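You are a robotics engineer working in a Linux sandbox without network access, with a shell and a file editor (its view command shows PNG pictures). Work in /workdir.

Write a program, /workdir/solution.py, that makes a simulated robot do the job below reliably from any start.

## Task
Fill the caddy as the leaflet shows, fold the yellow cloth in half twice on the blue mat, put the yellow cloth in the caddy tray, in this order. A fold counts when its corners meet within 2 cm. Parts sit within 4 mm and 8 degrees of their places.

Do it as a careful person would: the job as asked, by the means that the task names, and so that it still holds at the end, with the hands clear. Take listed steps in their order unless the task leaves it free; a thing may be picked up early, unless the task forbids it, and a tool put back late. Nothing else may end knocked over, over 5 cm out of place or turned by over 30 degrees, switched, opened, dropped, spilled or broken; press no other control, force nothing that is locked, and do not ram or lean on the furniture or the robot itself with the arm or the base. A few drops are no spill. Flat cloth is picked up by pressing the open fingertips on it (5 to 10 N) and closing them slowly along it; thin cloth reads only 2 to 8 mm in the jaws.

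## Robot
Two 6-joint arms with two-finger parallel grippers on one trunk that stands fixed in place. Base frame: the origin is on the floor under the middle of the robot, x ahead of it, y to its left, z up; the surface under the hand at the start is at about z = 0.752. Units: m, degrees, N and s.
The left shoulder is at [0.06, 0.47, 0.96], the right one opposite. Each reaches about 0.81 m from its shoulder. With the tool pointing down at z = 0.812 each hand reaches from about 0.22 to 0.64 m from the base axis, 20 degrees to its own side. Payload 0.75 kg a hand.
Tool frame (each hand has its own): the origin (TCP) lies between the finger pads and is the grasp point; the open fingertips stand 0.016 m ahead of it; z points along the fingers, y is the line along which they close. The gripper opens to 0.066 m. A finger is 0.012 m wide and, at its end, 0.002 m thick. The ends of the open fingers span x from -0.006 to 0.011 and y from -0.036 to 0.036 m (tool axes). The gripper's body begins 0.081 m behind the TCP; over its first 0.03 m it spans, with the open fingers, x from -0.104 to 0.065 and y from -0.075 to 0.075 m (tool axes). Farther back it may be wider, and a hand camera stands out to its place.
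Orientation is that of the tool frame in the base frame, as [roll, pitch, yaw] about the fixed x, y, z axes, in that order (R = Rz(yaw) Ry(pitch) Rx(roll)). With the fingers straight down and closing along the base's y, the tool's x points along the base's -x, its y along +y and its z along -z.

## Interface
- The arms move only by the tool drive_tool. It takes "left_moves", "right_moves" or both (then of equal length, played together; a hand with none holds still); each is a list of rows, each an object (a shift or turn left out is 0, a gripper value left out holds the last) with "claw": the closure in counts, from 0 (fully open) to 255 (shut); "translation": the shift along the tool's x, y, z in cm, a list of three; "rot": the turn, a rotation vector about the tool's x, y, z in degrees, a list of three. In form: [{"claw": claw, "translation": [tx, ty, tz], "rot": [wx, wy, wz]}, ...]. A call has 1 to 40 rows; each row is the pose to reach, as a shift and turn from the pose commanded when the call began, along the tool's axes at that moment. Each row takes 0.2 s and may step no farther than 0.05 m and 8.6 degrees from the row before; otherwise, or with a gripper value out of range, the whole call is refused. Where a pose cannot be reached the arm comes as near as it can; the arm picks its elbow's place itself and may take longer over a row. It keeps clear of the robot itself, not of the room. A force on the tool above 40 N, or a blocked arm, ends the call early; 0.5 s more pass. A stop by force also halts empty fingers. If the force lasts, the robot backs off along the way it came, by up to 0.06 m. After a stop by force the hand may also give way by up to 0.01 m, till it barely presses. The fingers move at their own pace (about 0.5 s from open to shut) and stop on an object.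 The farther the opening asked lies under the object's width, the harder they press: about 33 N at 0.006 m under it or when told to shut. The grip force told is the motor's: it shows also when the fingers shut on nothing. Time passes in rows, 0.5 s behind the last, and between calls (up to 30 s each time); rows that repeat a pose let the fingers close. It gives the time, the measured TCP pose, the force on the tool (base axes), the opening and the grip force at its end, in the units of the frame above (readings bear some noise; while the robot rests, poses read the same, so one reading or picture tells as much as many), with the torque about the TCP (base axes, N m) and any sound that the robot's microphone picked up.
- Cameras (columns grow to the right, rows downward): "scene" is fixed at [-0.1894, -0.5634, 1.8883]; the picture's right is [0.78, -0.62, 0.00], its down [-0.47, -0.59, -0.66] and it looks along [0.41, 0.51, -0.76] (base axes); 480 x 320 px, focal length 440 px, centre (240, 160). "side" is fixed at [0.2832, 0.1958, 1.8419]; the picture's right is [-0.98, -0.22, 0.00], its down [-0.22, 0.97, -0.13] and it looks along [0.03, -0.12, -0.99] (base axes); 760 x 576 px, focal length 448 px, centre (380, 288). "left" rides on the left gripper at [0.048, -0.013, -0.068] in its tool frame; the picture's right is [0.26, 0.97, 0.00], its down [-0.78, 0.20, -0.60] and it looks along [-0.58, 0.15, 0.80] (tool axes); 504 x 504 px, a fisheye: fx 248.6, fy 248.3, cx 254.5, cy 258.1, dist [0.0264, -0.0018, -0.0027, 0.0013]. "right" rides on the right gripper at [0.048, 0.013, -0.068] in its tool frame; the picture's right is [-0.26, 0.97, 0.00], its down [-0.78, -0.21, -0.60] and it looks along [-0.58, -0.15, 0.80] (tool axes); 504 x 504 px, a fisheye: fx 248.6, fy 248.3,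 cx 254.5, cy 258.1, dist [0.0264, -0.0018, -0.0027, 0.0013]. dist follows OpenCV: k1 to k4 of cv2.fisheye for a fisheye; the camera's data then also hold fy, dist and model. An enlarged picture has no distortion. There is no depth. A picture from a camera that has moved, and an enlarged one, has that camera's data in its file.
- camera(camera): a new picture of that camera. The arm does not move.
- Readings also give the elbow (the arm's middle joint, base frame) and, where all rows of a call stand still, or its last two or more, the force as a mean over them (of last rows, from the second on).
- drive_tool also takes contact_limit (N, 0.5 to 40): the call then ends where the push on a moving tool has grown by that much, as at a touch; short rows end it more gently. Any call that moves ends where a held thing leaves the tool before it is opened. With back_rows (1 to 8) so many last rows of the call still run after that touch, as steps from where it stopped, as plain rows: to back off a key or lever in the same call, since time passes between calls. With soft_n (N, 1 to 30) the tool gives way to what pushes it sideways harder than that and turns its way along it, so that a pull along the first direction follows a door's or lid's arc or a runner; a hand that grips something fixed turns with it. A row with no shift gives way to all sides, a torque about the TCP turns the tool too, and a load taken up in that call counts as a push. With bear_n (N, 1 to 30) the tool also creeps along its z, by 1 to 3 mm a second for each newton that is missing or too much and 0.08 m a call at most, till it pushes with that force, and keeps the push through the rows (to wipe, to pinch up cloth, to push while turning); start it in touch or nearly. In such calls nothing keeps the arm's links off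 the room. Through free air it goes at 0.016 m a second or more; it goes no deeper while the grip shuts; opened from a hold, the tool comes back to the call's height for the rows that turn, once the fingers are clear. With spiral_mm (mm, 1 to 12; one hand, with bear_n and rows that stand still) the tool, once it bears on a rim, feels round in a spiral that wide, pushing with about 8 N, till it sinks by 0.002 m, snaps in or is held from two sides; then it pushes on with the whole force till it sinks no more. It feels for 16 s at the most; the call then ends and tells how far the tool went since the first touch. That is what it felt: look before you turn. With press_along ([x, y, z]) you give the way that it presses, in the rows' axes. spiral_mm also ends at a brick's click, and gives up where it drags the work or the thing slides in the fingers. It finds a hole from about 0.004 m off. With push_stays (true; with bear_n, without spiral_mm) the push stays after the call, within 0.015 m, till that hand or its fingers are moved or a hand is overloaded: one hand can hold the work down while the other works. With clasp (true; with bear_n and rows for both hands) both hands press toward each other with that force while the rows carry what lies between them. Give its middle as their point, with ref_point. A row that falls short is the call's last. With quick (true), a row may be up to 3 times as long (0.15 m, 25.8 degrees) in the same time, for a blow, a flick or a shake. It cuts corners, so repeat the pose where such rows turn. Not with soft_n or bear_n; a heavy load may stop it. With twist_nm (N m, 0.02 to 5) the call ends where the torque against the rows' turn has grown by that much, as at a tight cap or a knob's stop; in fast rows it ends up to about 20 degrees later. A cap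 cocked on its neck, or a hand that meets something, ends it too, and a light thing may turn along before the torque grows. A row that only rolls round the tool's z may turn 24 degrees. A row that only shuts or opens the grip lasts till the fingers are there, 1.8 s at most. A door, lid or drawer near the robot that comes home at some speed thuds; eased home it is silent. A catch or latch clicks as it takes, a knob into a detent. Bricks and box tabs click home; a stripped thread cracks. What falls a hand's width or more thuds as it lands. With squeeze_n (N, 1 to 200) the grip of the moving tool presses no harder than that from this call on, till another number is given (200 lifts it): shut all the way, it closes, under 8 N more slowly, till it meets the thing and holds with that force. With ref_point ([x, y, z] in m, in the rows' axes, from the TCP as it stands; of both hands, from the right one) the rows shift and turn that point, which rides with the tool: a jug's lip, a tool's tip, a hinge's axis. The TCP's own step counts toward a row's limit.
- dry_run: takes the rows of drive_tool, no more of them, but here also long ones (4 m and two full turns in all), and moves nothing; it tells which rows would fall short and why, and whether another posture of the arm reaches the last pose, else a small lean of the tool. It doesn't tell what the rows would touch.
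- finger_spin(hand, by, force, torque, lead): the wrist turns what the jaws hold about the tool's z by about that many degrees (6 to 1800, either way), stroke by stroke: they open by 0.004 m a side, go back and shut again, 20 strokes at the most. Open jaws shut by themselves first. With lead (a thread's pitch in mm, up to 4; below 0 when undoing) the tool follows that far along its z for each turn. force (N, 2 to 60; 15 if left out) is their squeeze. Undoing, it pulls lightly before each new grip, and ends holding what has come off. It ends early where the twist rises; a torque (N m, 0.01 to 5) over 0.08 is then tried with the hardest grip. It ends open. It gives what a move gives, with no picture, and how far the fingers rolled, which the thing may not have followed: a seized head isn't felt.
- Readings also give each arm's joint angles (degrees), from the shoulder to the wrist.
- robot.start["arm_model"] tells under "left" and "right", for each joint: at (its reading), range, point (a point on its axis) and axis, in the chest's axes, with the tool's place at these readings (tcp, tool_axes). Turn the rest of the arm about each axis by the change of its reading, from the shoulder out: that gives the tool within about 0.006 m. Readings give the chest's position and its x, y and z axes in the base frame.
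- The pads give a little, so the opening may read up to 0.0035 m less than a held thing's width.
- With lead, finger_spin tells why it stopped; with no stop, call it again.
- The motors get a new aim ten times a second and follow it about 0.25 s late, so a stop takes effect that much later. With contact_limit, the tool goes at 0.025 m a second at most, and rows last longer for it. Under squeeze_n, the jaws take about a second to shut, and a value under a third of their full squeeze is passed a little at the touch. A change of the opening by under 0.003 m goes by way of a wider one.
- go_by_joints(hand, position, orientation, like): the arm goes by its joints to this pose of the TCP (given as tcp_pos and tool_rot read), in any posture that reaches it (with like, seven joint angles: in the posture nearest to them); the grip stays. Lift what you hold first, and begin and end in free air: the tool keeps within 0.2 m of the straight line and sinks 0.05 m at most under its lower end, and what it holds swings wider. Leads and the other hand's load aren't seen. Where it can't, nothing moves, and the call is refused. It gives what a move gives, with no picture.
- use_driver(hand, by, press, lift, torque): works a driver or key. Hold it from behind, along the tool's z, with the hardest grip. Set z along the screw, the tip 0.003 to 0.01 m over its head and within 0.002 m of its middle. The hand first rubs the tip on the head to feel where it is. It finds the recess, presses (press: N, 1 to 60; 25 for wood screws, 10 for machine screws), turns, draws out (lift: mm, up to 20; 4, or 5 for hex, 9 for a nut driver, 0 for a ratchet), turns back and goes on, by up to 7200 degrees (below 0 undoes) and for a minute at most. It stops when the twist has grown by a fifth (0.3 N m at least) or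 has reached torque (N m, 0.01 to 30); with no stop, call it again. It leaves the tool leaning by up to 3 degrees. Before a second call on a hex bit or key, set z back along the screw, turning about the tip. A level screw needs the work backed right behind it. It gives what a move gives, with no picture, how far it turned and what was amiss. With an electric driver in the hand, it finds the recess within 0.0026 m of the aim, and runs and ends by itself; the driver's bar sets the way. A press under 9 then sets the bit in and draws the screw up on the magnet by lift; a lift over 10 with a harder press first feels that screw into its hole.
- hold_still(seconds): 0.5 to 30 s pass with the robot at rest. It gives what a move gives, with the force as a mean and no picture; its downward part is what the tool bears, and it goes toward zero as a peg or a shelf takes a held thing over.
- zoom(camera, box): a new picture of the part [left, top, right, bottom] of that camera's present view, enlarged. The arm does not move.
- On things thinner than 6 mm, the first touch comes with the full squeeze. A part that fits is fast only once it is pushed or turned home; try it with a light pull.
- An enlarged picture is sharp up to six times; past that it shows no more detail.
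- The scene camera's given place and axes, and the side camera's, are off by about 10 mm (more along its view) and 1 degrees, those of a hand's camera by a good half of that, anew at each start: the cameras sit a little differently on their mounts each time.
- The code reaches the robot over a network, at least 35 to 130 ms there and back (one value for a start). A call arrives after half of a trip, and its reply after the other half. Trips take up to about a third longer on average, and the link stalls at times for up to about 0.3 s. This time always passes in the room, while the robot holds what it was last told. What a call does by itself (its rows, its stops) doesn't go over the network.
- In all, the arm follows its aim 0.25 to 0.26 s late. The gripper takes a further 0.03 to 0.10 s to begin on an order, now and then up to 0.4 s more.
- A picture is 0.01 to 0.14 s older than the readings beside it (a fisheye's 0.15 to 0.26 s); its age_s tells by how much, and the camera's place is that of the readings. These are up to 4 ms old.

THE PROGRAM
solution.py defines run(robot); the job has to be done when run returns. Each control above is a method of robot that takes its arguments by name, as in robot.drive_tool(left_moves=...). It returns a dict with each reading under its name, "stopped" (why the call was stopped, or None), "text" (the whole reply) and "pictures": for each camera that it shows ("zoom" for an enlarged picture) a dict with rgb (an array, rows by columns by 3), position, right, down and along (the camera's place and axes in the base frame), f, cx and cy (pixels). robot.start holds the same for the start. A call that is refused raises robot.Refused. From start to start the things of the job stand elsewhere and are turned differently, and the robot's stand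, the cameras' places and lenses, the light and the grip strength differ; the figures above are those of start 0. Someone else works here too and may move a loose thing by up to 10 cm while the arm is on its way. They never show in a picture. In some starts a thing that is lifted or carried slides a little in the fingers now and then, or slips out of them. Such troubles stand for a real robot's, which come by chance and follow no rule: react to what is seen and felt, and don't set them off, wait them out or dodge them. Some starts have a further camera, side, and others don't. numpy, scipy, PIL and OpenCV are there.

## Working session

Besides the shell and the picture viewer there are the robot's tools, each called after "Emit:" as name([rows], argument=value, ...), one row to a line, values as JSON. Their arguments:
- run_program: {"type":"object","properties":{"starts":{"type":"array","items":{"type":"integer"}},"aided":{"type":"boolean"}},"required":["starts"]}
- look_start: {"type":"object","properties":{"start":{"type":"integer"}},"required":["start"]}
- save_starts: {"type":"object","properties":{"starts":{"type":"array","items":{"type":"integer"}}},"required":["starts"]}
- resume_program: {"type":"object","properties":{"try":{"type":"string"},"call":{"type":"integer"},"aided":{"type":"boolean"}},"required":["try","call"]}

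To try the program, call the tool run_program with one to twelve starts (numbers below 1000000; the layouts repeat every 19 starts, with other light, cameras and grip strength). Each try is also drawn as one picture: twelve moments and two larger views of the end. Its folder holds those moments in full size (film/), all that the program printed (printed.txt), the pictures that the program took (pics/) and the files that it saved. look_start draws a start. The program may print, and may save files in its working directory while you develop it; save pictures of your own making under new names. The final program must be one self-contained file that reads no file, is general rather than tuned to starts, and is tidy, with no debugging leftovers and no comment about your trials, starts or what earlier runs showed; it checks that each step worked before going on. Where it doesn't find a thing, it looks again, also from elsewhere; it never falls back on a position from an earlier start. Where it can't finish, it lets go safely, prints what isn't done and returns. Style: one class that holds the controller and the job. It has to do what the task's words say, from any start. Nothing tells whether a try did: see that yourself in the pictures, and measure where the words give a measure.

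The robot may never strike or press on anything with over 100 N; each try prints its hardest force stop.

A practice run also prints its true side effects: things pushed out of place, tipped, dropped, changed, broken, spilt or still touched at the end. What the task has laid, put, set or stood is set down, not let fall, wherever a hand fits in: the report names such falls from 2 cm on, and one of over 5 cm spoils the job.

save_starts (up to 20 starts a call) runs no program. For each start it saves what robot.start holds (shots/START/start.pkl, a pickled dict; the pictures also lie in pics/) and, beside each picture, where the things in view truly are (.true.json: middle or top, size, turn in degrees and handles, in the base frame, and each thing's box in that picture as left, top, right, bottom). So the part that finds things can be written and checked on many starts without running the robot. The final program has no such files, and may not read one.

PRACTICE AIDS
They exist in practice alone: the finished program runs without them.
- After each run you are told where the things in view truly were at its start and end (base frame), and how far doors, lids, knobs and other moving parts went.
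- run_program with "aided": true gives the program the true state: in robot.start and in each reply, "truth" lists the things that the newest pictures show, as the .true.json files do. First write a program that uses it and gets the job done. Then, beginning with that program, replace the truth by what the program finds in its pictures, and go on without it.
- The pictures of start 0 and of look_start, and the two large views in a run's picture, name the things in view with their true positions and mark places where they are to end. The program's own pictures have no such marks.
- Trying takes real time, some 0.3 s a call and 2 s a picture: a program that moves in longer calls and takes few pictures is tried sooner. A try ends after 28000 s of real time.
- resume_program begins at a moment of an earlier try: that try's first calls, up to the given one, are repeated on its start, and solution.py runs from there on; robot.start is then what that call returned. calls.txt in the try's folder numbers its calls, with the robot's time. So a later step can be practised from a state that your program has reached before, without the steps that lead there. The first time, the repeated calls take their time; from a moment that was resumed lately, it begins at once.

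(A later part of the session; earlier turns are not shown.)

```bash
cd /workdir; cat src/e_setup.py src/f_cloth.py src/h_spread.py src/i_fold.py
```

```text
    # Getting ready

    def locate_mat(self, picture):
        """Put the origin at the middle of the mat, roughly, as a picture shows it."""
        mask = mat_mask(picture["image"])
        if mask.sum() < 600:
            return False
        xy = on_plane(picture, outline(mask)[0], MAT_TOP)
        middle, size, angle = cv2.minAreaRect(xy.astype(np.float32))
        if min(size) < 1.4 * MAT_HALF or max(size) > 2.7 * MAT_HALF:
            return False
        turn = rot(-UP * np.radians(wrap(angle, 90)))
        self.to_mat = (turn @ self.to_mat[0], turn @ (self.to_mat[1] - at(middle, 0)))
        return True

    def park_pose(self, hand):
        return at(self.shoulder(hand)[:2] + [0.3, -0.08 * SIDE[hand]], 1.03), frame(-15 * SIDE[hand])

    def park(self, *hands):
        """Take hands up and back to their own sides."""
        self.follow({hand: [self.within_reach(hand, raised(self.pose(hand), max(0.93 - self.pose(hand)[0][2], 0))),
                            self.park_pose(hand)] for hand in hands})

    def get_ready(self):
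        """Find the mat and calibrate both hands over it."""
        self.park(*HANDS)
        fixed = [name for name in ("side", "scene") if name in self.robot.start["pictures"]]
        if not any(self.locate_mat(self.snap(name)) for name in fixed):
            for hand in HANDS:
                self.move(hand, at(self.shoulder(hand)[:2] + [0.33, -0.33 * SIDE[hand]], 1.06), frame(), rest=2)
                found = self.locate_mat(self.snap(hand))
                self.park(hand)
                if found:
                    break
            else:
                raise RuntimeError("the blue mat was not found")
        for hand in ("right", "left"):
            side = SIDE[hand]
            for x, y, z, yaw in ((-0.09, -0.04, 0.93, 0), (-0.06, 0, 0.91, -20), (-0.1, 0.03, 0.92, -40)):
                spot = np.array([x, y if hand == "right" else y + 0.06, z])
                self.move(hand, spot, frame(side * yaw, self.lean(hand, spot), self.outward(hand, spot)), rest=2)
                if self.learn_eye(hand):
                    break
            else:
                raise RuntimeError(f"the {hand} fingertips were not found in the hand's camera")
            image = self.look(hand)["image"]
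            self.arm[hand].gain = MAT_COLOUR / np.median(image[mat_mask(image)], 0)
            if hand == "right":
                self.park(hand)


    # Handling cloth

    def tip(self, hand):
        position, axes = self.pose(hand)
        return position + TIP_AHEAD * axes[:, 2]

    def tip_pose(self, hand, point, yaw, least=0):
        """The tool pose with the fingertips at a point, leaning no more than the reach needs."""
        for tilt in range(least, 85):
            axes = frame(yaw, tilt, self.outward(hand, point))
            if np.linalg.norm(point - (WRIST_BEHIND + TIP_AHEAD) * axes[:, 2] - self.shoulder(hand)) < WRIST_REACH:
                return point - TIP_AHEAD * axes[:, 2], axes
        raise RuntimeError(f"the {hand} hand cannot reach {np.round(point, 3)}")

    def within_reach(self, hand, pose):
        """A pose, drawn level towards the shoulder as far as the arm's length demands."""
        wrist = pose[0] - WRIST_BEHIND * pose[1][:, 2] - self.shoulder(hand)
        excess = np.linalg.norm(wrist[:2]) - np.sqrt(0.592 ** 2 - wrist[2] ** 2)
        return pose[0] - at(unit(wrist[:2]) * max(excess, 0), 0), pose[1]

    def travel(self, hand, pose, clear=0.895, **options):
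        """Go to a pose by way of a height that is clear of what stands on the table."""
        position, axes = self.pose(hand)
        way = [self.within_reach(hand, (at(p, clear), r)) for p, r in ((position, axes), pose) if p[2] < clear - 0.005]
        if np.linalg.norm((position - pose[0])[:2]) < 0.04:
            way = []
        return self.follow({hand: way + [pose]}, **options)

    def look_at(self, hand, xy, height, yaw=None):
        """A picture of a spot on the table from an open hand, its camera at some height."""
        yaw = self.outward(hand, xy) if yaw is None else yaw
        for tilt in range(0, 60, 2):
            axes = frame(yaw, tilt, self.outward(hand, xy))
            sight = axes @ SIGHT
            position = at(xy, MAT_TOP) - sight * height / -sight[2] - axes @ self.arm[hand].eye
            if np.linalg.norm(position - WRIST_BEHIND * axes[:, 2] - self.shoulder(hand)) < WRIST_REACH:
                break
        self.travel(hand, (position, axes), rest=2, gap=FULL_GAP)
        return self.look(hand)

    def holds(self, hand):
        return self.gap(hand) > 0.0008

    def scoop_poses(self, hand, pin, inward, yaw, gaps, layers):
        """Tool poses at several openings with one fingertip on the cloth at a point and the other on the ground before it."""
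        rolls = np.minimum(np.arctan2(0.0027 * layers, gaps), np.radians(np.interp(layers, [1, 2], [3, 13])))
        points, yaw = self.obstacles(None), yaw + wrap(heading(inward) + 90 - yaw, 180)
        toward = yaw + 180 * (abs(wrap(yaw - self.outward(hand, pin))) > 90)
        for tilt in range(25):
            poses = []
            for gap, roll in zip(gaps, rolls):
                axes = rot(roll * at(along(heading(inward) - 90), 0)) @ frame(yaw, tilt, toward)
                poses.append((pin + gap / 2 * at(-inward * np.cos(roll), np.sin(roll)) - TIP_AHEAD * axes[:, 2], axes))
            if all(np.linalg.norm(pose[0] - WRIST_BEHIND * pose[1][:, 2] - self.shoulder(hand)) < WRIST_REACH + 0.007
                   and hand_distance(points, pose, gap) > 0.001 for pose, gap in zip(poses, gaps)):
                return poses
        return None

    def scoop(self, hand, rim, inward, yaw, inside=0.024, layers=1, force=7):
        """Pin the cloth with one fingertip and slide the other against its rim; tells if it is held."""
        gaps = (inside + 0.01) * np.r_[np.linspace(1, 0, 9), 0, 0]
        poses = self.scoop_poses(hand, at(rim + inward * inside, ground(rim, self.caddy)), inward, yaw, gaps, layers)
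        if poses is None:
            return False
        above = raised(poses[0], 0.025)
        self.travel(hand, above, gap=gaps[0], rest=1)
        self.settle({hand: above}, 0.002)
        way = [raised(poses[0], height) for height in (0.018, 0.011, 0.007, 0.004, 0.001, 0.001)]
        self.drive({hand: self.joint_path(hand, way + [raised(pose, 0.001) for pose in poses])},
                   np.r_[np.full(6, gaps[0]), gaps], np.r_[0, 0, 0, 0, force / 2, force + 0.3 * (np.arange(12) % 2)])
        self.follow({hand: [raised(self.pose(hand), 0.015)]}, pace=0.008, gap=0, rest=1)
        return self.holds(hand)

    def carry(self, ways, lean=0, **options):
        """Take the fingertips that hold the cloth through way points, each a position and a yaw."""
        self.follow({hand: [self.tip_pose(hand, np.asarray(point, float), yaw, lean) for point, yaw in way]
                     for hand, way in ways.items()}, **options)
        if self.now["stopped"] or not all(self.holds(hand) for hand in ways):
            raise RuntimeError("the cloth slipped or caught")

    def release(self, hands, sweep=(0, 0)):
        """Open the fingers, sweep them level by some way, and lift them off the cloth."""
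        self.jaws(hands, 0.028, 2)
        self.follow({hand: [self.within_reach(hand, (self.pose(hand)[0] + at(sweep, height), self.pose(hand)[1]))
                            for height in (0.003, 0.06)] for hand in hands}, pace=0.015)

    def pat(self, hand, xy, yaw, force=6):
        """Press the cloth down under both fingertips."""
        pose = self.tip_pose(hand, at(xy, ground(xy, self.caddy) + 0.004), yaw)
        self.travel(hand, raised(pose, 0.035), clear=0.8, gap=0.03)
        self.drive({hand: self.joint_path(hand, [raised(pose, height) for height in (0.022, 0.012, 0.005, 0.002, 0, 0, 0, 0, 0.012, 0.035)])},
                   pushes=force * np.array([0, 0, 0, 0, 0.5, 1, 1.05, 1, 0, 0]))

    # Spreading the cloth

    def find_cloth(self, near=(-0.02, 0.12), height=0.38):
        """A picture of the whole cloth from above, and its outline."""
        for spot in (near, (0.02, 0.3), (-0.03, -0.25), (-0.1, 0.05)):
            spot = np.array(spot)
            for _ in range(3):
                hand = HANDS[int(spot[1] < -0.04)]
                self.make_room(hand)
                picture = self.look_at(hand, spot, height, 0)
                rim = cloth_outline(picture)
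                if not len(rim):
                    break
                spot, before = (rim.min(0) + rim.max(0)) / 2, spot
                if np.linalg.norm(spot - before) < 0.07:
                    return picture, rim
        raise RuntimeError("the yellow cloth was not found")

    def take_tip(self, hand, xy, away, yaw=None):
        """Look closely at a tip of the cloth that points some way and scoop it up; tells if it is held."""
        yaw = self.outward(hand, xy) if yaw is None else yaw
        for inside in (0.024, 0.028, 0.032):
            xy, inward, _ = tip_near(self.look_at(hand, xy, 0.17, yaw), xy, away)
            if self.scoop(hand, xy, inward, yaw, inside):
                return True
        return False

    def take_any_tip(self, picture, rim, attempt):
        """Take the cloth into the left hand by a tip that is sharp and near, another one at each attempt."""
        tips = []
        for away in along(np.arange(0, 360, 30)).T:
            xy, inward, angle = tip_near(picture, rim[np.argmax(rim @ away)], away, 0.01)
            reach = np.linalg.norm(xy - self.shoulder("left")[:2])
            if reach < 0.63 and all(np.linalg.norm(xy - other[1]) > 0.03 for other in tips):
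                tips.append((angle / 180 + 15 * max(reach - 0.55, 0), xy, -inward))
        tips.sort(key=lambda tip: tip[0])
        return any(self.take_tip("left", *tips[(attempt + k) % len(tips)][1:]) for k in range(min(len(tips), 2)))

    def fetch(self, picture, rim, attempt):
        """Pinch the cloth where it lies with the nearer hand and lay it on the near side of the mat."""
        spots = rim.mean(0) + disc(0.12, 0.015)
        spots = spots[on_cloth(picture, spots[:, None] + disc(0.025, 0.0125)).all(1)]
        hand = HANDS[int(rim[:, 1].mean() < 0)]
        self.make_room(hand)
        for xy in sorted(spots, key=lambda spot: np.linalg.norm(spot - self.shoulder(hand)[:2]))[attempt % 3::3][:6]:
            yaw = self.outward(hand, xy)
            if self.scoop(hand, xy - 0.015 * along(yaw + 90), along(yaw + 90), yaw, 0.035):
                self.carry({hand: [(at(xy, 1.12), yaw), ((-0.08, -0.08, 1.12), yaw), ((-0.08, 0, 0.9), yaw),
                                   ((-0.08, 0.08, 0.79), yaw)]})
                return self.release([hand])

    def span(self):
        return np.linalg.norm(self.tip("left") - self.tip("right"))

    @staticmethod
    def pair(y, span, *stations):
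        """Way points for both hands side by side; a station is their x, their z and how far they are turned inward."""
        return {hand: [((x, y + SIDE[hand] * span / 2, z), -SIDE[hand] * turn) for x, z, turn in stations] for hand in HANDS}

    def hanging_length(self):
        """How far the cloth hangs down from the left hand, as the right one sees it."""
        self.move("right", np.array([-0.17, -0.36, 0.92]), frame(70, 20), rest=2, gap=FULL_GAP)
        picture, top = self.snap("right"), self.tip("left")
        parts = blobs(cloth_mask(picture["image"]), 200)
        if not parts:
            raise RuntimeError("the cloth does not hang from the left hand")
        way = rays(picture, outline(parts[0])[0])
        reach = way[:, :2] @ (top - picture["eye"])[:2] / (way[:, :2] ** 2).sum(1)
        return np.clip(top[2] - (picture["eye"][2] + reach * way[:, 2]).min(), 0.15, 0.4)

    def stretch(self, y, most):
        """Lift the cloth with both hands and part them to a span, or until it is taut; gives their span."""
        lifted = {hand: [(self.tip(hand) + 0.08 * UP, -SIDE[hand] * 90)] for hand in HANDS}
        for span in most - np.array([0.045, 0.02, 0]):
            ways = self.pair(y, span, (-0.12, 1.07, 90))
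            self.carry({hand: lifted.pop(hand, []) + way for hand, way in ways.items()}, rest=1)
            if span - self.span() > 0.01:
                return self.span() - 0.005
        return most

    def trail(self, y, span, drop, end):
        """Draw the cloth that hangs from both hands onto the mat, away from the robot."""
        x, z = -0.2, MAT_TOP + drop
        self.carry(self.pair(y, span, (x, 1.07, 90), (x, z + 0.008, 90)), rest=2)
        self.carry(self.pair(y, span, (x + 0.07, z - 0.03, 90), (x + 0.16, z - 0.1, 90), (end, 0.84, 90)), pace=0.025, rest=1)

    def lay_down(self, y, span, hands=HANDS):
        """Lower the held edge behind the part that lies on the mat, and let go of it."""
        self.carry(self.pair(max(y, span / 2 - 0.11), span, (0.02, 0.775, 90)))
        self.release(hands)

    def spread(self, picture, rim, attempt):
        """Take the cloth hand over hand by its lowest corners, which ends with two neighbouring ones, and lay it out."""
        self.make_room("left")
        if not self.take_any_tip(picture, rim, attempt):
            return self.fetch(picture, rim, attempt)
        start, way = np.array([-0.11, -0.13]), along(72)
        self.carry({"left": [(self.tip("left") + 0.25 * UP, -30), (at(start, 1.2), -30)]}, rest=1)
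        drop = self.hanging_length()
        self.carry({"left": [(at(start + ahead * way, MAT_TOP + height), -30) for ahead, height in (
            (0, drop + 0.012), (0.09, drop - 0.03), (0.19, drop - 0.1), (drop + 0.04, 0.03))]}, pace=0.025)
        xy = tip_near(self.look_at("right", start + 0.07 * way, 0.27), start, -way, 0.25)[0]
        if not self.take_tip("right", xy, -way):
            raise RuntimeError("the cloth's lowest corner could not be taken")
        y = max(0.02, drop / 2 - 0.11)
        span = self.stretch(y, drop)
        self.trail(y, span, 0.24, 0.06)
        self.lay_down(y, span, ["left"])
        xy = tip_near(self.look_at("left", np.array([-0.08, y]), 0.3, -90), np.array([-0.1, y]), along(180), 0.25)[0]
        if not self.take_tip("left", xy, along(180), -90):
            raise RuntimeError("the cloth's next corner could not be taken")
        span = self.stretch(0.03, CORNER_SPAN)
        self.trail(0.03, span, 0.28, 0.11)
        self.lay_down(0.03, span)

    def put_cloth_down(self):
        """Lower what the hands still hold of the cloth onto the mat, let go and take the hands back."""
        holding = [hand for hand in HANDS if 0.0008 < self.gap(hand) < 0.012]
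        if holding:
            ends = {hand: np.array([-0.04, 0.02 + 0.1 * SIDE[hand] * (len(holding) - 0.6)]) for hand in holding}
            if len(holding) == 1:
                self.make_room(holding[0])
            self.follow({hand: [self.tip_pose(hand, at(xy, z), -60 * SIDE[hand]) for xy, z in (
                (self.tip(hand), max(self.tip(hand)[2], 0.93)), (ends[hand], max(self.tip(hand)[2], 0.93)), (ends[hand], 0.785))]
                for hand in holding})
            self.release(holding)
        self.park(*HANDS)

    # Folding the cloth

    def near_corners(self, picture, rim):
        """The two corners of the cloth's near edge if that lies straight and in reach, else None."""
        tips = [tip_near(picture, rim[np.argmax(rim @ along(way))], along(way), 0.01) for way in (135, -135)]
        (left, _, _), (right, _, _) = tips
        if (abs(np.linalg.norm(left - right) - CLOTH_SIDE) < 0.02 and abs(heading(left - right) - 90) < 25
                and all(60 < angle < 125 for _, _, angle in tips) and np.linalg.norm(right - self.shoulder("right")[:2]) < 0.62):
            return {"left": left, "right": right}
        return None

    def fold_once(self, corners):
        """Take the near corners, draw the cloth out flat and lay them on the other two; tells if it came to that."""
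        for hand in HANDS:
            if not self.take_tip(hand, corners[hand], along(135 * SIDE[hand]), -135 * SIDE[hand]):
                raise RuntimeError("a corner of the cloth could not be taken")
        y = -0.02
        span = self.stretch(y, CORNER_SPAN)
        self.trail(y, span, 0.28, 0.1)
        self.carry(self.pair(y, span, (0.055, 0.857, 100), (0.01, 0.862, 110)), pace=0.02, rest=2)
        self.trailing = tips = [tip_near(self.look(hand), np.array([-0.14, y + SIDE[hand] * CLOTH_SIDE / 2]), along(135 * SIDE[hand]))
                                for hand in HANDS]
        edge = tips[0][0] - tips[1][0]
        if span < CORNER_SPAN - 0.015 or abs(np.linalg.norm(edge) - CLOTH_SIDE) > 0.012 or any(abs(tip[2] - 90) > 18 for tip in tips):
            self.carry(self.pair(0.03, span, (0.11, 0.84, 90)))
            self.lay_down(0.03, span)
            return False
        turn = heading(edge) - 90
        ends = {hand: (at(tip[0] + 0.016 * along(turn - 45 * SIDE[hand]), MAT_TOP + 0.008), turn - 135 * SIDE[hand])
                for hand, tip in zip(HANDS, tips)}
        self.carry({hand: [(end + at(back * along(turn), height), yaw + SIDE[hand] * short) for back, height, short in (
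            (0.07, 0.08, 10), (0.025, 0.04, 0), (0, 0, 0))] for hand, (end, yaw) in ends.items()}, pace=0.018, rest=1)
        self.settle({hand: self.tip_pose(hand, *end) for hand, end in ends.items()}, 0.0015)
        self.release(HANDS)
        return True

    def folded(self, near, size):
        """The cloth's four corners if it lies as a neat rectangle of a size, else None."""
        picture, rim = self.find_cloth(near, 0.3)
        corners = four_corners(rim)
        sides = np.linalg.norm(corners - np.roll(corners, -1, 0), axis=1)
        self.measured = sides, misshape(rim, corners)
        self.close_up(picture["camera"], at(corners.mean(0), MAT_TOP), 0.62 * size[0] + 0.02)
        if np.abs(sides - np.tile(size, 2)).max() < 0.025 and misshape(rim, corners) < 0.02:
            return corners
        return None

    def take_left_side(self, hand, corners, layers):
        """Scoop up all layers at the middle of the folded cloth's left side; gives the side's heading and the hand's slant to it."""
        ends, yaw = corners[[0, 3]], heading(corners[3] - corners[0])
        self.make_room(hand)
        for inside in (0.032, 0.036):
            picture = self.look_at(hand, ends.mean(0), 0.2, 0)
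            ends = np.array([tip_near(picture, xy, along(yaw + turn), 0.04)[0] for xy, turn in zip(ends, (135, 45))])
            yaw = heading(ends[1] - ends[0])
            rim = (cloth_outline(picture) - ends.mean(0)) @ np.array([along(yaw), along(yaw + 90)]).T
            rim = ends.mean(0) + along(yaw + 90) * rim[(np.abs(rim) < [0.008, 0.03]).all(1), 1].max(initial=-0.01)
            for slant in (0, 15, 30, 40):
                inward = along(yaw + slant - 90)
                start = rim - along(yaw) * inside / 2 * np.sin(np.radians(slant))
                if self.scoop_poses(hand, at(start + inside * inward, MAT_TOP), inward, yaw, [inside + 0.01, 0], layers):
                    break
            if self.scoop(hand, start, inward, yaw, inside, layers):
                return yaw, slant
        raise RuntimeError("the folded cloth could not be taken")

    def fold_again(self, corners):
        """Lay the left end of the folded strip on its right end."""
        first, slant = self.take_left_side("left", corners, 2)
        last = heading(corners[2] - corners[1])
        start, end = self.tip("left"), at(corners[1:3].mean(0) + 0.024 * along(last + 90), MAT_TOP + 0.012)
        self.carry({"left": [(start + share * (end - start) + height * UP, slant + first + share * (last - first)) for share, height in (
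            (0.1, 0.05), (0.3, 0.095), (0.5, 0.11), (0.7, 0.095), (0.9, 0.05), (1, 0))]}, pace=0.02, rest=1)
        self.settle({"left": self.tip_pose("left", end, last + slant)}, 0.002, 2)
        self.release(["left"], 0.025 * along(last - 90))

    def stow(self, corners):
        """Lift the folded cloth by its last fold and draw it over the tray's right rim onto its floor."""
        yaw, slant = self.take_left_side("right", corners, 4)
        origin, axes = self.caddy
        middle, turn = origin[:2] + axes[:2, :2] @ TRAY_MIDDLE, heading(axes[:, 0]) + slant
        start = self.tip("right")
        self.carry({"right": [(start + [0, -0.03, 0.07], yaw + slant), (start + [0, -0.1, 0.15], yaw + slant),
                              (at(middle - 0.115 * axes[:2, 1], 0.92), turn)]}, 10, pace=0.025, rest=1)
        self.carry({"right": [(at(middle + across * axes[:2, 1], z), turn) for across, z in (
            (-0.115, 0.893), (-0.05, 0.87), (0.01, 0.83), (0.045, 0.79), (0.056, 0.768))]}, 10, pace=0.018, rest=1)
        self.release(["right"])
```

```bash
cd /workdir; cat dev/dbg.py dev/cl4.py dev/e26.py dev/mock.py dev/build.sh dev/w.py dev/o.sh dev/lib.py dev/e22.py
```

```text
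import pickle, os, time, traceback
np.set_printoptions(precision=4, suppress=True, linewidth=200)
OUT = open('out.txt', 'w')
def say(*a): print(*a, file=OUT, flush=True)
def mm(v): return np.round(np.asarray(v) * 1000, 1)
class Dbg(CaddyJob):
    n = 0; pics = []; truth = None
    def snap(self, camera, box=None):
        p = super().snap(camera, box)
        p['q'] = self.arm[camera].q.copy() if camera in HANDS else None
        p['n'] = len(self.pics); p['t'] = self.now['time_s']; self.pics.append(p)
        return p
    def take(self, reply):
        super().take(reply)
        if reply.get('truth'): self.truth = {**(self.truth or {}), **{t['name']: t for t in reply['truth']}}
        if reply.get('stopped'): say('   stopped', reply['time_s'], reply['stopped'][:90])
    def drive(self, paths, *a, **o):
        ok = super().drive(paths, *a, **o)
        for h, P in paths.items():
            miss = np.linalg.norm(self.true_pose(h, P[-1])[0] - self.pose(h)[0])
            if ok and miss > 0.03: say('   MISS', h, mm(miss), self.now['text'][:160].replace('\n', ' '))
        return ok
    def learn_pose(self, p):
        a = self.pose(p['camera']); super().learn_pose(p); b = self.pose(p['camera'])
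        if p['edge_fit'] < 0.8 or np.linalg.norm(b[0] - a[0]) > 0.003: say('   look', p['n'], p['camera'], 'fit %.2f sur %.1f' % (p['edge_fit'], p.get('surprise', 0)), 'd', mm(b[0] - a[0]), np.degrees(turn_of(b[1] @ a[1].T)).round(2))
    def origin(self): return at(self.truth['blue mat']['top'], 0)
    def show(self, h, tag=''):
        r = self.now; say(tag, 't', r['time_s'], h, mm(self.pose(h)[0]), 'F', r[h + '_force'], 'gap', r[h + '_finger_gap'], r[h + '_gripper_force'])
    def top(self, c=(0, 0), half=0.27, cam='side', z=0.76):
        p = self.fixed[cam]; P = at(c, z); P = self.to_mat[0].T @ (P - self.to_mat[1])
        d = P - p['position']; z = d @ p['along']; u = p['f'] * (d @ p['right']) / z + p['cx']; v = p['f'] * (d @ p['down']) / z + p['cy']; k = p['f'] * half / z
        H, W = p['rgb'].shape[:2]
        return self.snap(cam, [max(0, u - k), max(0, v - k), min(W, u + k), min(H, v + k)])
    def checkpoint(self, name):
        self.take(self.robot.hold_still(seconds=0.5))
        d = {k: v for k, v in self.__dict__.items() if k not in ('robot', 'now')}
        d.pop('last_fit', 0); pickle.dump(d, open(f'ck_{name}.pkl', 'wb')); say('CHECKPOINT', name, self.now['time_s'])
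    @classmethod
    def begin(cls, robot, ck=None):
        if robot.start['time_s'] > 0:
            import glob
            for f in sorted(glob.glob('/workdir/runs/*/out.txt')):
                for l in open(f):
                    w = l.split()
                    if w[:1] == ['CHECKPOINT'] and abs(float(w[2]) - robot.start['time_s']) < 0.051:
                        g = os.path.dirname(f) + f'/ck_{w[1]}.pkl'; d = pickle.load(open(g, 'rb')); k = cls.__new__(cls); k.__dict__.update(d)
                        if all(np.abs(d['arm'][h].q - np.radians(robot.start[h + '_joint angles'])[JOINTS]).max() < 0.01 for h in HANDS): ck = g
            say('FROM', ck)
        if ck is None:
            j = cls(robot); j.fixed = {k: v for k, v in robot.start['pictures'].items() if k not in HANDS}; return j
        j = cls.__new__(cls); j.__dict__.update(pickle.load(open(ck, 'rb'))); j.robot = robot; j.take(robot.start)
        j.placed = [i for i in ITEMS if i.name in [o.name for o in j.placed]]
        for h in HANDS:
            if not hasattr(j.arm[h], 'view'): j.arm[h].view = dict(rgb=np.zeros((504, 504, 3), np.uint8), f=248.6, fy=248.3, cx=254.5, cy=258.1, dist=[0.0264, -0.0018, -0.0027, 0.0013], model='fisheye')
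        return j
    def dump(self):
        pickle.dump(dict(pics=[{k: v for k, v in p.items() if k not in ('image', 'labels', 'known')} for p in self.pics], arm=self.arm, to_mat=self.to_mat, truth=self.truth), open('log.pkl', 'wb'))
def run(robot):
    j = Dbg.begin(robot, globals().get('CK'))
    try: experiment(j)
    except Exception: say(traceback.format_exc()); print('EXC')
    j.dump()
NAMES=dict(zip([i.name for i in ITEMS],['screen mist bottle','dusting brush','swab box','lens pen','dropper bottle']))
def traced(name,fmt=None):
    base=getattr(CaddyJob,name)
    def f(self,*a,**k):
        r=base(self,*a,**k);say('%6.1f'%self.now['time_s'],name,*[getattr(x,'name',x) for x in a if isinstance(x,(str,SimpleNamespace))],'->',fmt(self,r,*a) if fmt else r,'p%d'%(len(self.pics)-1));return r
    setattr(Dbg,name,f)
def true_of(j,item):
    t=(j.truth or {}).get(NAMES[item.name]);return None if t is None else np.array(t['centre'])-j.origin()
def f_grasp(j,r,h,item):
    if r is None: return 'LOST gap %.4f'%j.gap(h)
    p=r;pose=p['known'][0][1];sc=j.last_fit[1][0] if j.last_fit[0] is p else -1;p['fit']=(item.name,pose);t=true_of(j,item)
    return 'sc %.2f gap %.1f foot %s tilt %s'%(sc,j.gap(h)*1000,mm(j.grasp[0]),np.degrees(j.grasp[1][:2,2]).round(1))+('' if t is None else ' err %s T%s'%(mm(pose[0]+pose[1][:,2]*item.height/2-t),j.truth[NAMES[item.name]]['tilt']))
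Dbg.last_fit=(None,)
traced('in_socket');traced('next_step',lambda j,r,it:(r[0],r[1] and mm(r[1][0]).round().tolist(),'from',mm(j.seen[it.name][0]).round().tolist(),'up' if is_upright(j.seen[it.name]) else 'LYING'))
traced('enter_socket',lambda j,r,it:r is not None)
traced('check_grasp',f_grasp)
traced('pick',lambda j,r,h,it,g:(r,mm(j.pose(h)[0]).round().tolist(),round(heading(j.pose(h)[1][:,1])-90),mm(j.grasp[0]).tolist() if r else None,j.gap(h)))
for n in('survey',): traced(n)
traced('insert',lambda j,r,it:(r,round(float(getattr(j,'caddy_score',0)),2),mm(j.socket(it)[0]).tolist()))
traced('locate_caddy',lambda j,r:(mm(j.caddy[0]).tolist(),round(heading(j.caddy[1][:,0]),2)))
traced('let_go',lambda j,r,h,it:mm(compose(j.at_release,j.grasp)[0]).tolist() if j.grasp else None)
_lg=Dbg.let_go
def lg(j,h,*a): j.at_release=j.pose(h);return _lg(j,h,*a)
Dbg.let_go=lg
def cl(j,c=(0.0,0.06),half=0.28,tag='',keep=False):
    j.top(c,half)
    if not keep: j.pics.pop()
    if not j.truth: return
    c=j.truth['yellow cloth'];C=np.array(c['own_corners'])-j.origin();D=np.linalg.norm(C[:,None]-C,axis=-1)
    say('  cloth',tag,mm(C).round().astype(int).tolist(),'d',mm(D[np.triu_indices(4,1)]).round().astype(int).tolist(),c['lies_open'],c['top_z']);return C
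traced('scoop',lambda j,r,h,xy,u,*a:(r,mm(xy).round().tolist(),round(heading(u)),'tilt',int(np.degrees(np.arccos(-j.pose(h)[1][2,2]))),j.gap(h)))
traced('stretch',lambda j,r,*a:(int(mm(r)),int(mm(j.span()))));traced('hanging_length',lambda j,r,*a:int(mm(r)))
traced('near_corners',lambda j,r,*a:r and [mm(v).round().tolist() for v in r.values()])
traced('fold_once',lambda j,r,*a:(r,[(mm(t[0]).round().tolist(),int(t[2])) for t in j.trailing]))
traced('folded',lambda j,r,*a:(r is not None,mm(j.measured[0]).round().tolist(),float(mm(j.measured[1]))))
traced('fetch')
def experiment(j):
    if not j.placed:
        j.get_ready();j.fill_caddy();j.park(*HANDS);j.checkpoint('filled');j.dump();os.rename('log.pkl','items.pkl');del j.pics[:]
    near=(0.05,0.3);fails=0
    for attempt in range(7):
        try:
            p,rim=j.find_cloth(near);near=(-0.05,0.03);C=j.near_corners(p,rim)
            if C is None or fails>1: j.spread(p,rim,attempt);fails=0;cl(j,tag='spread');continue
            if not j.fold_once(C): fails+=1;cl(j,tag='relaid');continue
            C=j.folded((-0.07,-0.02),(0.29,0.145));cl(j,tag='fold1');j.checkpoint('fold1_%d'%attempt)
            if C is None: fails=2;continue
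            j.fold_again(C);K=C;C=j.folded((-0.07,-0.09),(0.145,0.145));cl(j,tag='fold2');j.checkpoint('fold2_%d'%attempt)
            if C is None: fails=2;continue
            j.pat('right',K[1]+[0.022,0.022],45);cl(j,tag='pat');j.pat('right',C[1:3].mean(0)+[0,0.02],90);cl(j,tag='pat2')
            C=j.folded((-0.07,-0.09),(0.145,0.145))
            j.stow(C);cl(j,tag='tray');j.folded((-0.065,-0.31),(0.145,0.145));j.park(*HANDS);cl(j,tag='end');return
        except RuntimeError as e:
            say('ERR',e);j.put_cloth_down();cl(j,tag='down')
from lib import *
import copy,traceback
L0=pickle.load(open('runs/031_start2/ck_fold1.pkl','rb'))
VIEW=dict(rgb=np.zeros((504,504,3),np.uint8),f=248.6,fy=248.3,cx=254.5,cy=258.1,dist=[0.0264,-0.0018,-0.0027,0.0013],model='fisheye')
PIX=np.stack(np.meshgrid(np.arange(504),np.arange(504)),-1)
def rect(x0,x1,y0,y1,a=0):
    P=np.array([[x0,y1],[x0,y0],[x1,y0],[x1,y1]]);c=P.mean(0);return c+(P-c)@rot(UP*np.radians(a))[:2,:2].T
class Mock(CaddyJob):
    def __init__(s,shift):
        s.__dict__.update(copy.deepcopy({k:v for k,v in L0.items() if k!='pics'}));s.placed=list(ITEMS);s.to_mat=(s.to_mat[0],s.to_mat[1]-at(shift,0))
        s.now={'stopped':None,'left_finger_gap':0.066,'right_finger_gap':0.066};s.t=0;s.worst={};s.tag=''
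        for h in HANDS: s.arm[h].view=VIEW;s.arm[h].q=s.posture(h,*s.park_pose(h))
    def low(s,k,v):
        if v<s.worst.get(k,(9e9,))[0]: s.worst[k]=(round(float(v),3),[f.name for f in traceback.extract_stack()[2:-3]][-4:])
    def drive(s,paths,gaps=None,pushes=None,**o):
        n=len(next(iter(paths.values())));s.t+=0.2*n+0.6;pts=s.obstacles(None)
        for h,P in paths.items():
            for a,b in zip([s.arm[h].q]+P,P):
                A,B=s.true_pose(h,a),s.true_pose(h,b)
                s.low('step',0.05-np.linalg.norm(A[0]-B[0]));s.low('turn',8.6-np.degrees(np.linalg.norm(turn_of(A[1]@B[1].T))));s.low('J6',np.degrees(b[4]));s.low('J7',175-abs(np.degrees(b[5])))
                s.low('room',hand_distance(pts,B[:2],s.gap(h)))
            s.arm[h].q=P[-1]
            if gaps is not None: s.now[h+'_finger_gap']=max(gaps[n-1],0.002)
        s.low('hands',np.linalg.norm((s.pose('left')[0]-0.1*s.pose('left')[1][:,2])-(s.pose('right')[0]-0.1*s.pose('right')[1][:,2])))
        return True
    def jaws(s,hands,gap,rows=1,**o):
        for h in hands: s.now[h+'_finger_gap']=gap
    def learn_pose(s,p): pass
    def hanging_length(s):
        s.move("right",np.array([-0.17,-0.36,0.92]),frame(70,20),rest=2,gap=FULL_GAP);s.poly=np.array([[-0.07,-0.1],[0,0.2],[-0.14,0.1]]);return s.drop
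    def trail(s,y,span,drop,end):
        super().trail(y,span,drop,end);s.poly=np.array([[-0.11,y],[0.05,y-0.17],[0.05,y+0.17]]) if drop<0.25 else rect(end-0.242,end+0.05,y-0.145,y+0.145,s.skew)
    def snap(s,camera,box=None):
        p=dict(VIEW,camera=camera,gap=s.gap(camera));s.place_eye(p,*s.pose(camera));xy=on_plane(p,PIX,0.754)
        M=np.zeros((1400,1400),np.float32);cv2.fillPoly(M,[np.rint(s.poly*1000+700).astype(int)],1)
        m=sample(M,xy*1000+700)[...,None];p['image']=(m*[170,140,30]+(1-m)*MAT_COLOUR).astype(np.float32);return p
if __name__=='__main__':
  for shift,drop,skew in(((0,0),0.36,4),((0,0.05),0.4,-4),((-0.05,-0.05),0.22,5),((-0.05,0.05),0.3,0)):
    j=Mock(np.array(shift));j.drop=drop;j.skew=skew
    try:
        j.poly=np.array([[0,0.376],[0.008,0.272],[0.193,0.209],[0.197,0.414]]);j.spread(*j.find_cloth((0.05,0.3)),0)
        p,rim=j.find_cloth((-0.05,0.03));C=j.near_corners(p,rim);r=j.fold_once(C);j.poly=rect(-0.142,0.003,-0.165,0.125,skew)
        C=j.folded((-0.07,-0.02),(0.29,0.145));j.fold_again(C);j.poly=rect(-0.142,0.003,-0.165,-0.02,skew)
        C=j.folded((-0.07,-0.09),(0.145,0.145));j.pat('right',C[1]+[0.022,0.022],45);j.pat('right',C[1:3].mean(0)+[0,0.02],90);j.stow(C);j.poly=rect(-0.14,0.005,-0.38,-0.24)
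        j.fetch(*j.find_cloth((-0.065,-0.31),0.3),0);j.now['left_finger_gap']=0.002;j.put_cloth_down();print('ok',r,round(j.t))
    except Exception: print(traceback.format_exc()[-900:])
    print(shift,j.worst)
#!/bin/bash
# usage: build.sh experiment.py ...
cd /workdir; cat $(ls src/*.py | grep -v z_run) dev/dbg.py "$@" > solution.py; python3 -m py_compile solution.py
from lib import *
# w.py size run:start:idx,idx ...
S=int(sys.argv[1]);ims=[];lab=[]
for a in sys.argv[2:]:
    r,s,I=a.split(':');L=pickle.load(open(f'runs/{int(r):03d}_start{s}/log.pkl','rb'))['pics']
    for i in eval('['+I+']'):
        im=bgr(L[i]);k=S/max(im.shape[:2]);ims.append(cv2.resize(im,None,fx=k,fy=k,interpolation=cv2.INTER_AREA));lab.append(f"{s}/{i} {L[i]['t']:.0f}")
mont(ims,min(len(ims),1600//S),'v/a.png',labels=lab)
#!/bin/bash
# o.sh start range size
cd /workdir; d=$(ls -d runs/*_start$1|tail -1); echo $d; cat $d/out.txt; tail -1 $d/calls.txt; python3 dev/v.py $1 "${2:-range(40)}" ${3:-400}
import sys,glob,pickle,os
sys.path.insert(0,'/workdir/dev')
from mont import mont
exec(''.join(open(f).read() for f in sorted(glob.glob('/workdir/src/*.py'))))
np.set_printoptions(precision=2,suppress=True,linewidth=200)
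def last(s): return sorted(glob.glob(f'/workdir/runs/*_start{s}'))[-1]
def load(d):
    if isinstance(d,int): d=last(d)
    L=pickle.load(open(d+'/log.pkl','rb'))
    for p in L['pics']: p['image']=cv2.GaussianBlur(p['rgb'].astype(np.float32),(0,0),0.8)
    for h,k in(('right',2),('left',4)):
        if not hasattr(L['arm'][h],'gain'): p=L['pics'][k];L['arm'][h].gain=MAT_COLOUR/np.median(p['image'][mat_mask(p['image'])],0)
    for p in L['pics']:
        if p['camera'] in HANDS: p['image']*=L['arm'][p['camera']].gain;p['labels']=colour_labels(p['image'])
    j=CaddyJob.__new__(CaddyJob);j.arm=L['arm'];j.to_mat=L['to_mat'];j.pics=L['pics'];j.truth=L['truth']
    return j
def bgr(p,g=0.8): return np.ascontiguousarray((255*(p['rgb'][...,::-1]/255.)**g).astype('uint8'))

NAMES=['screen mist bottle','dusting brush','swab box','lens pen','dropper bottle']
def draw(p,shape,pose,im=None,k=1,col=(0,255,255),floor=0):
    if im is None: im=cv2.resize(bgr(p),None,fx=k,fy=k,interpolation=cv2.INTER_CUBIC)
    for u in project(p,contour(p,shape,pose,floor)[0]): cv2.circle(im,tuple(np.rint(((u+.5)*k-.5)*8).astype(int)),8,col,-1,cv2.LINE_AA,3)
    return im
PAL=np.array([[128,128,128],[255,100,0],[255,255,255],[0,0,255],[0,0,0],[0,200,0],[0,140,255],[200,0,160]],np.uint8)
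def topple(j,item,yaw):
    P=j.seen[item.name][0];h=min(HANDS,key=lambda h:np.linalg.norm(P-j.shoulder(h)));j.make_room(h);d=at(along(yaw),0)
    a=j.tip_pose(h,P-0.03*d+UP*(item.height-0.012),j.outward(h,P));j.travel(h,a,gap=0);j.follow({h:[(a[0]+0.06*d,a[1])]},pace=0.015,rest=4);j.follow({h:[raised(j.pose(h),0.08)]})
    del j.seen[item.name];say('TOPPLED',item.name,yaw)
_pd=Dbg.put_down
done=set();RNG=np.random.default_rng(int(time.time()*1e3)%100000)
def pd(j,h,item,goal):
    _pd(j,h,item,goal)
    if item.name not in done and item.name in j.seen: done.add(item.name);topple(j,item,int(RNG.uniform(-110,110)))
Dbg.put_down=pd
def experiment(j):
    j.get_ready();j.fill_caddy();j.park(*HANDS);j.top((0.03,-0.31),0.14);j.checkpoint('filled')
```

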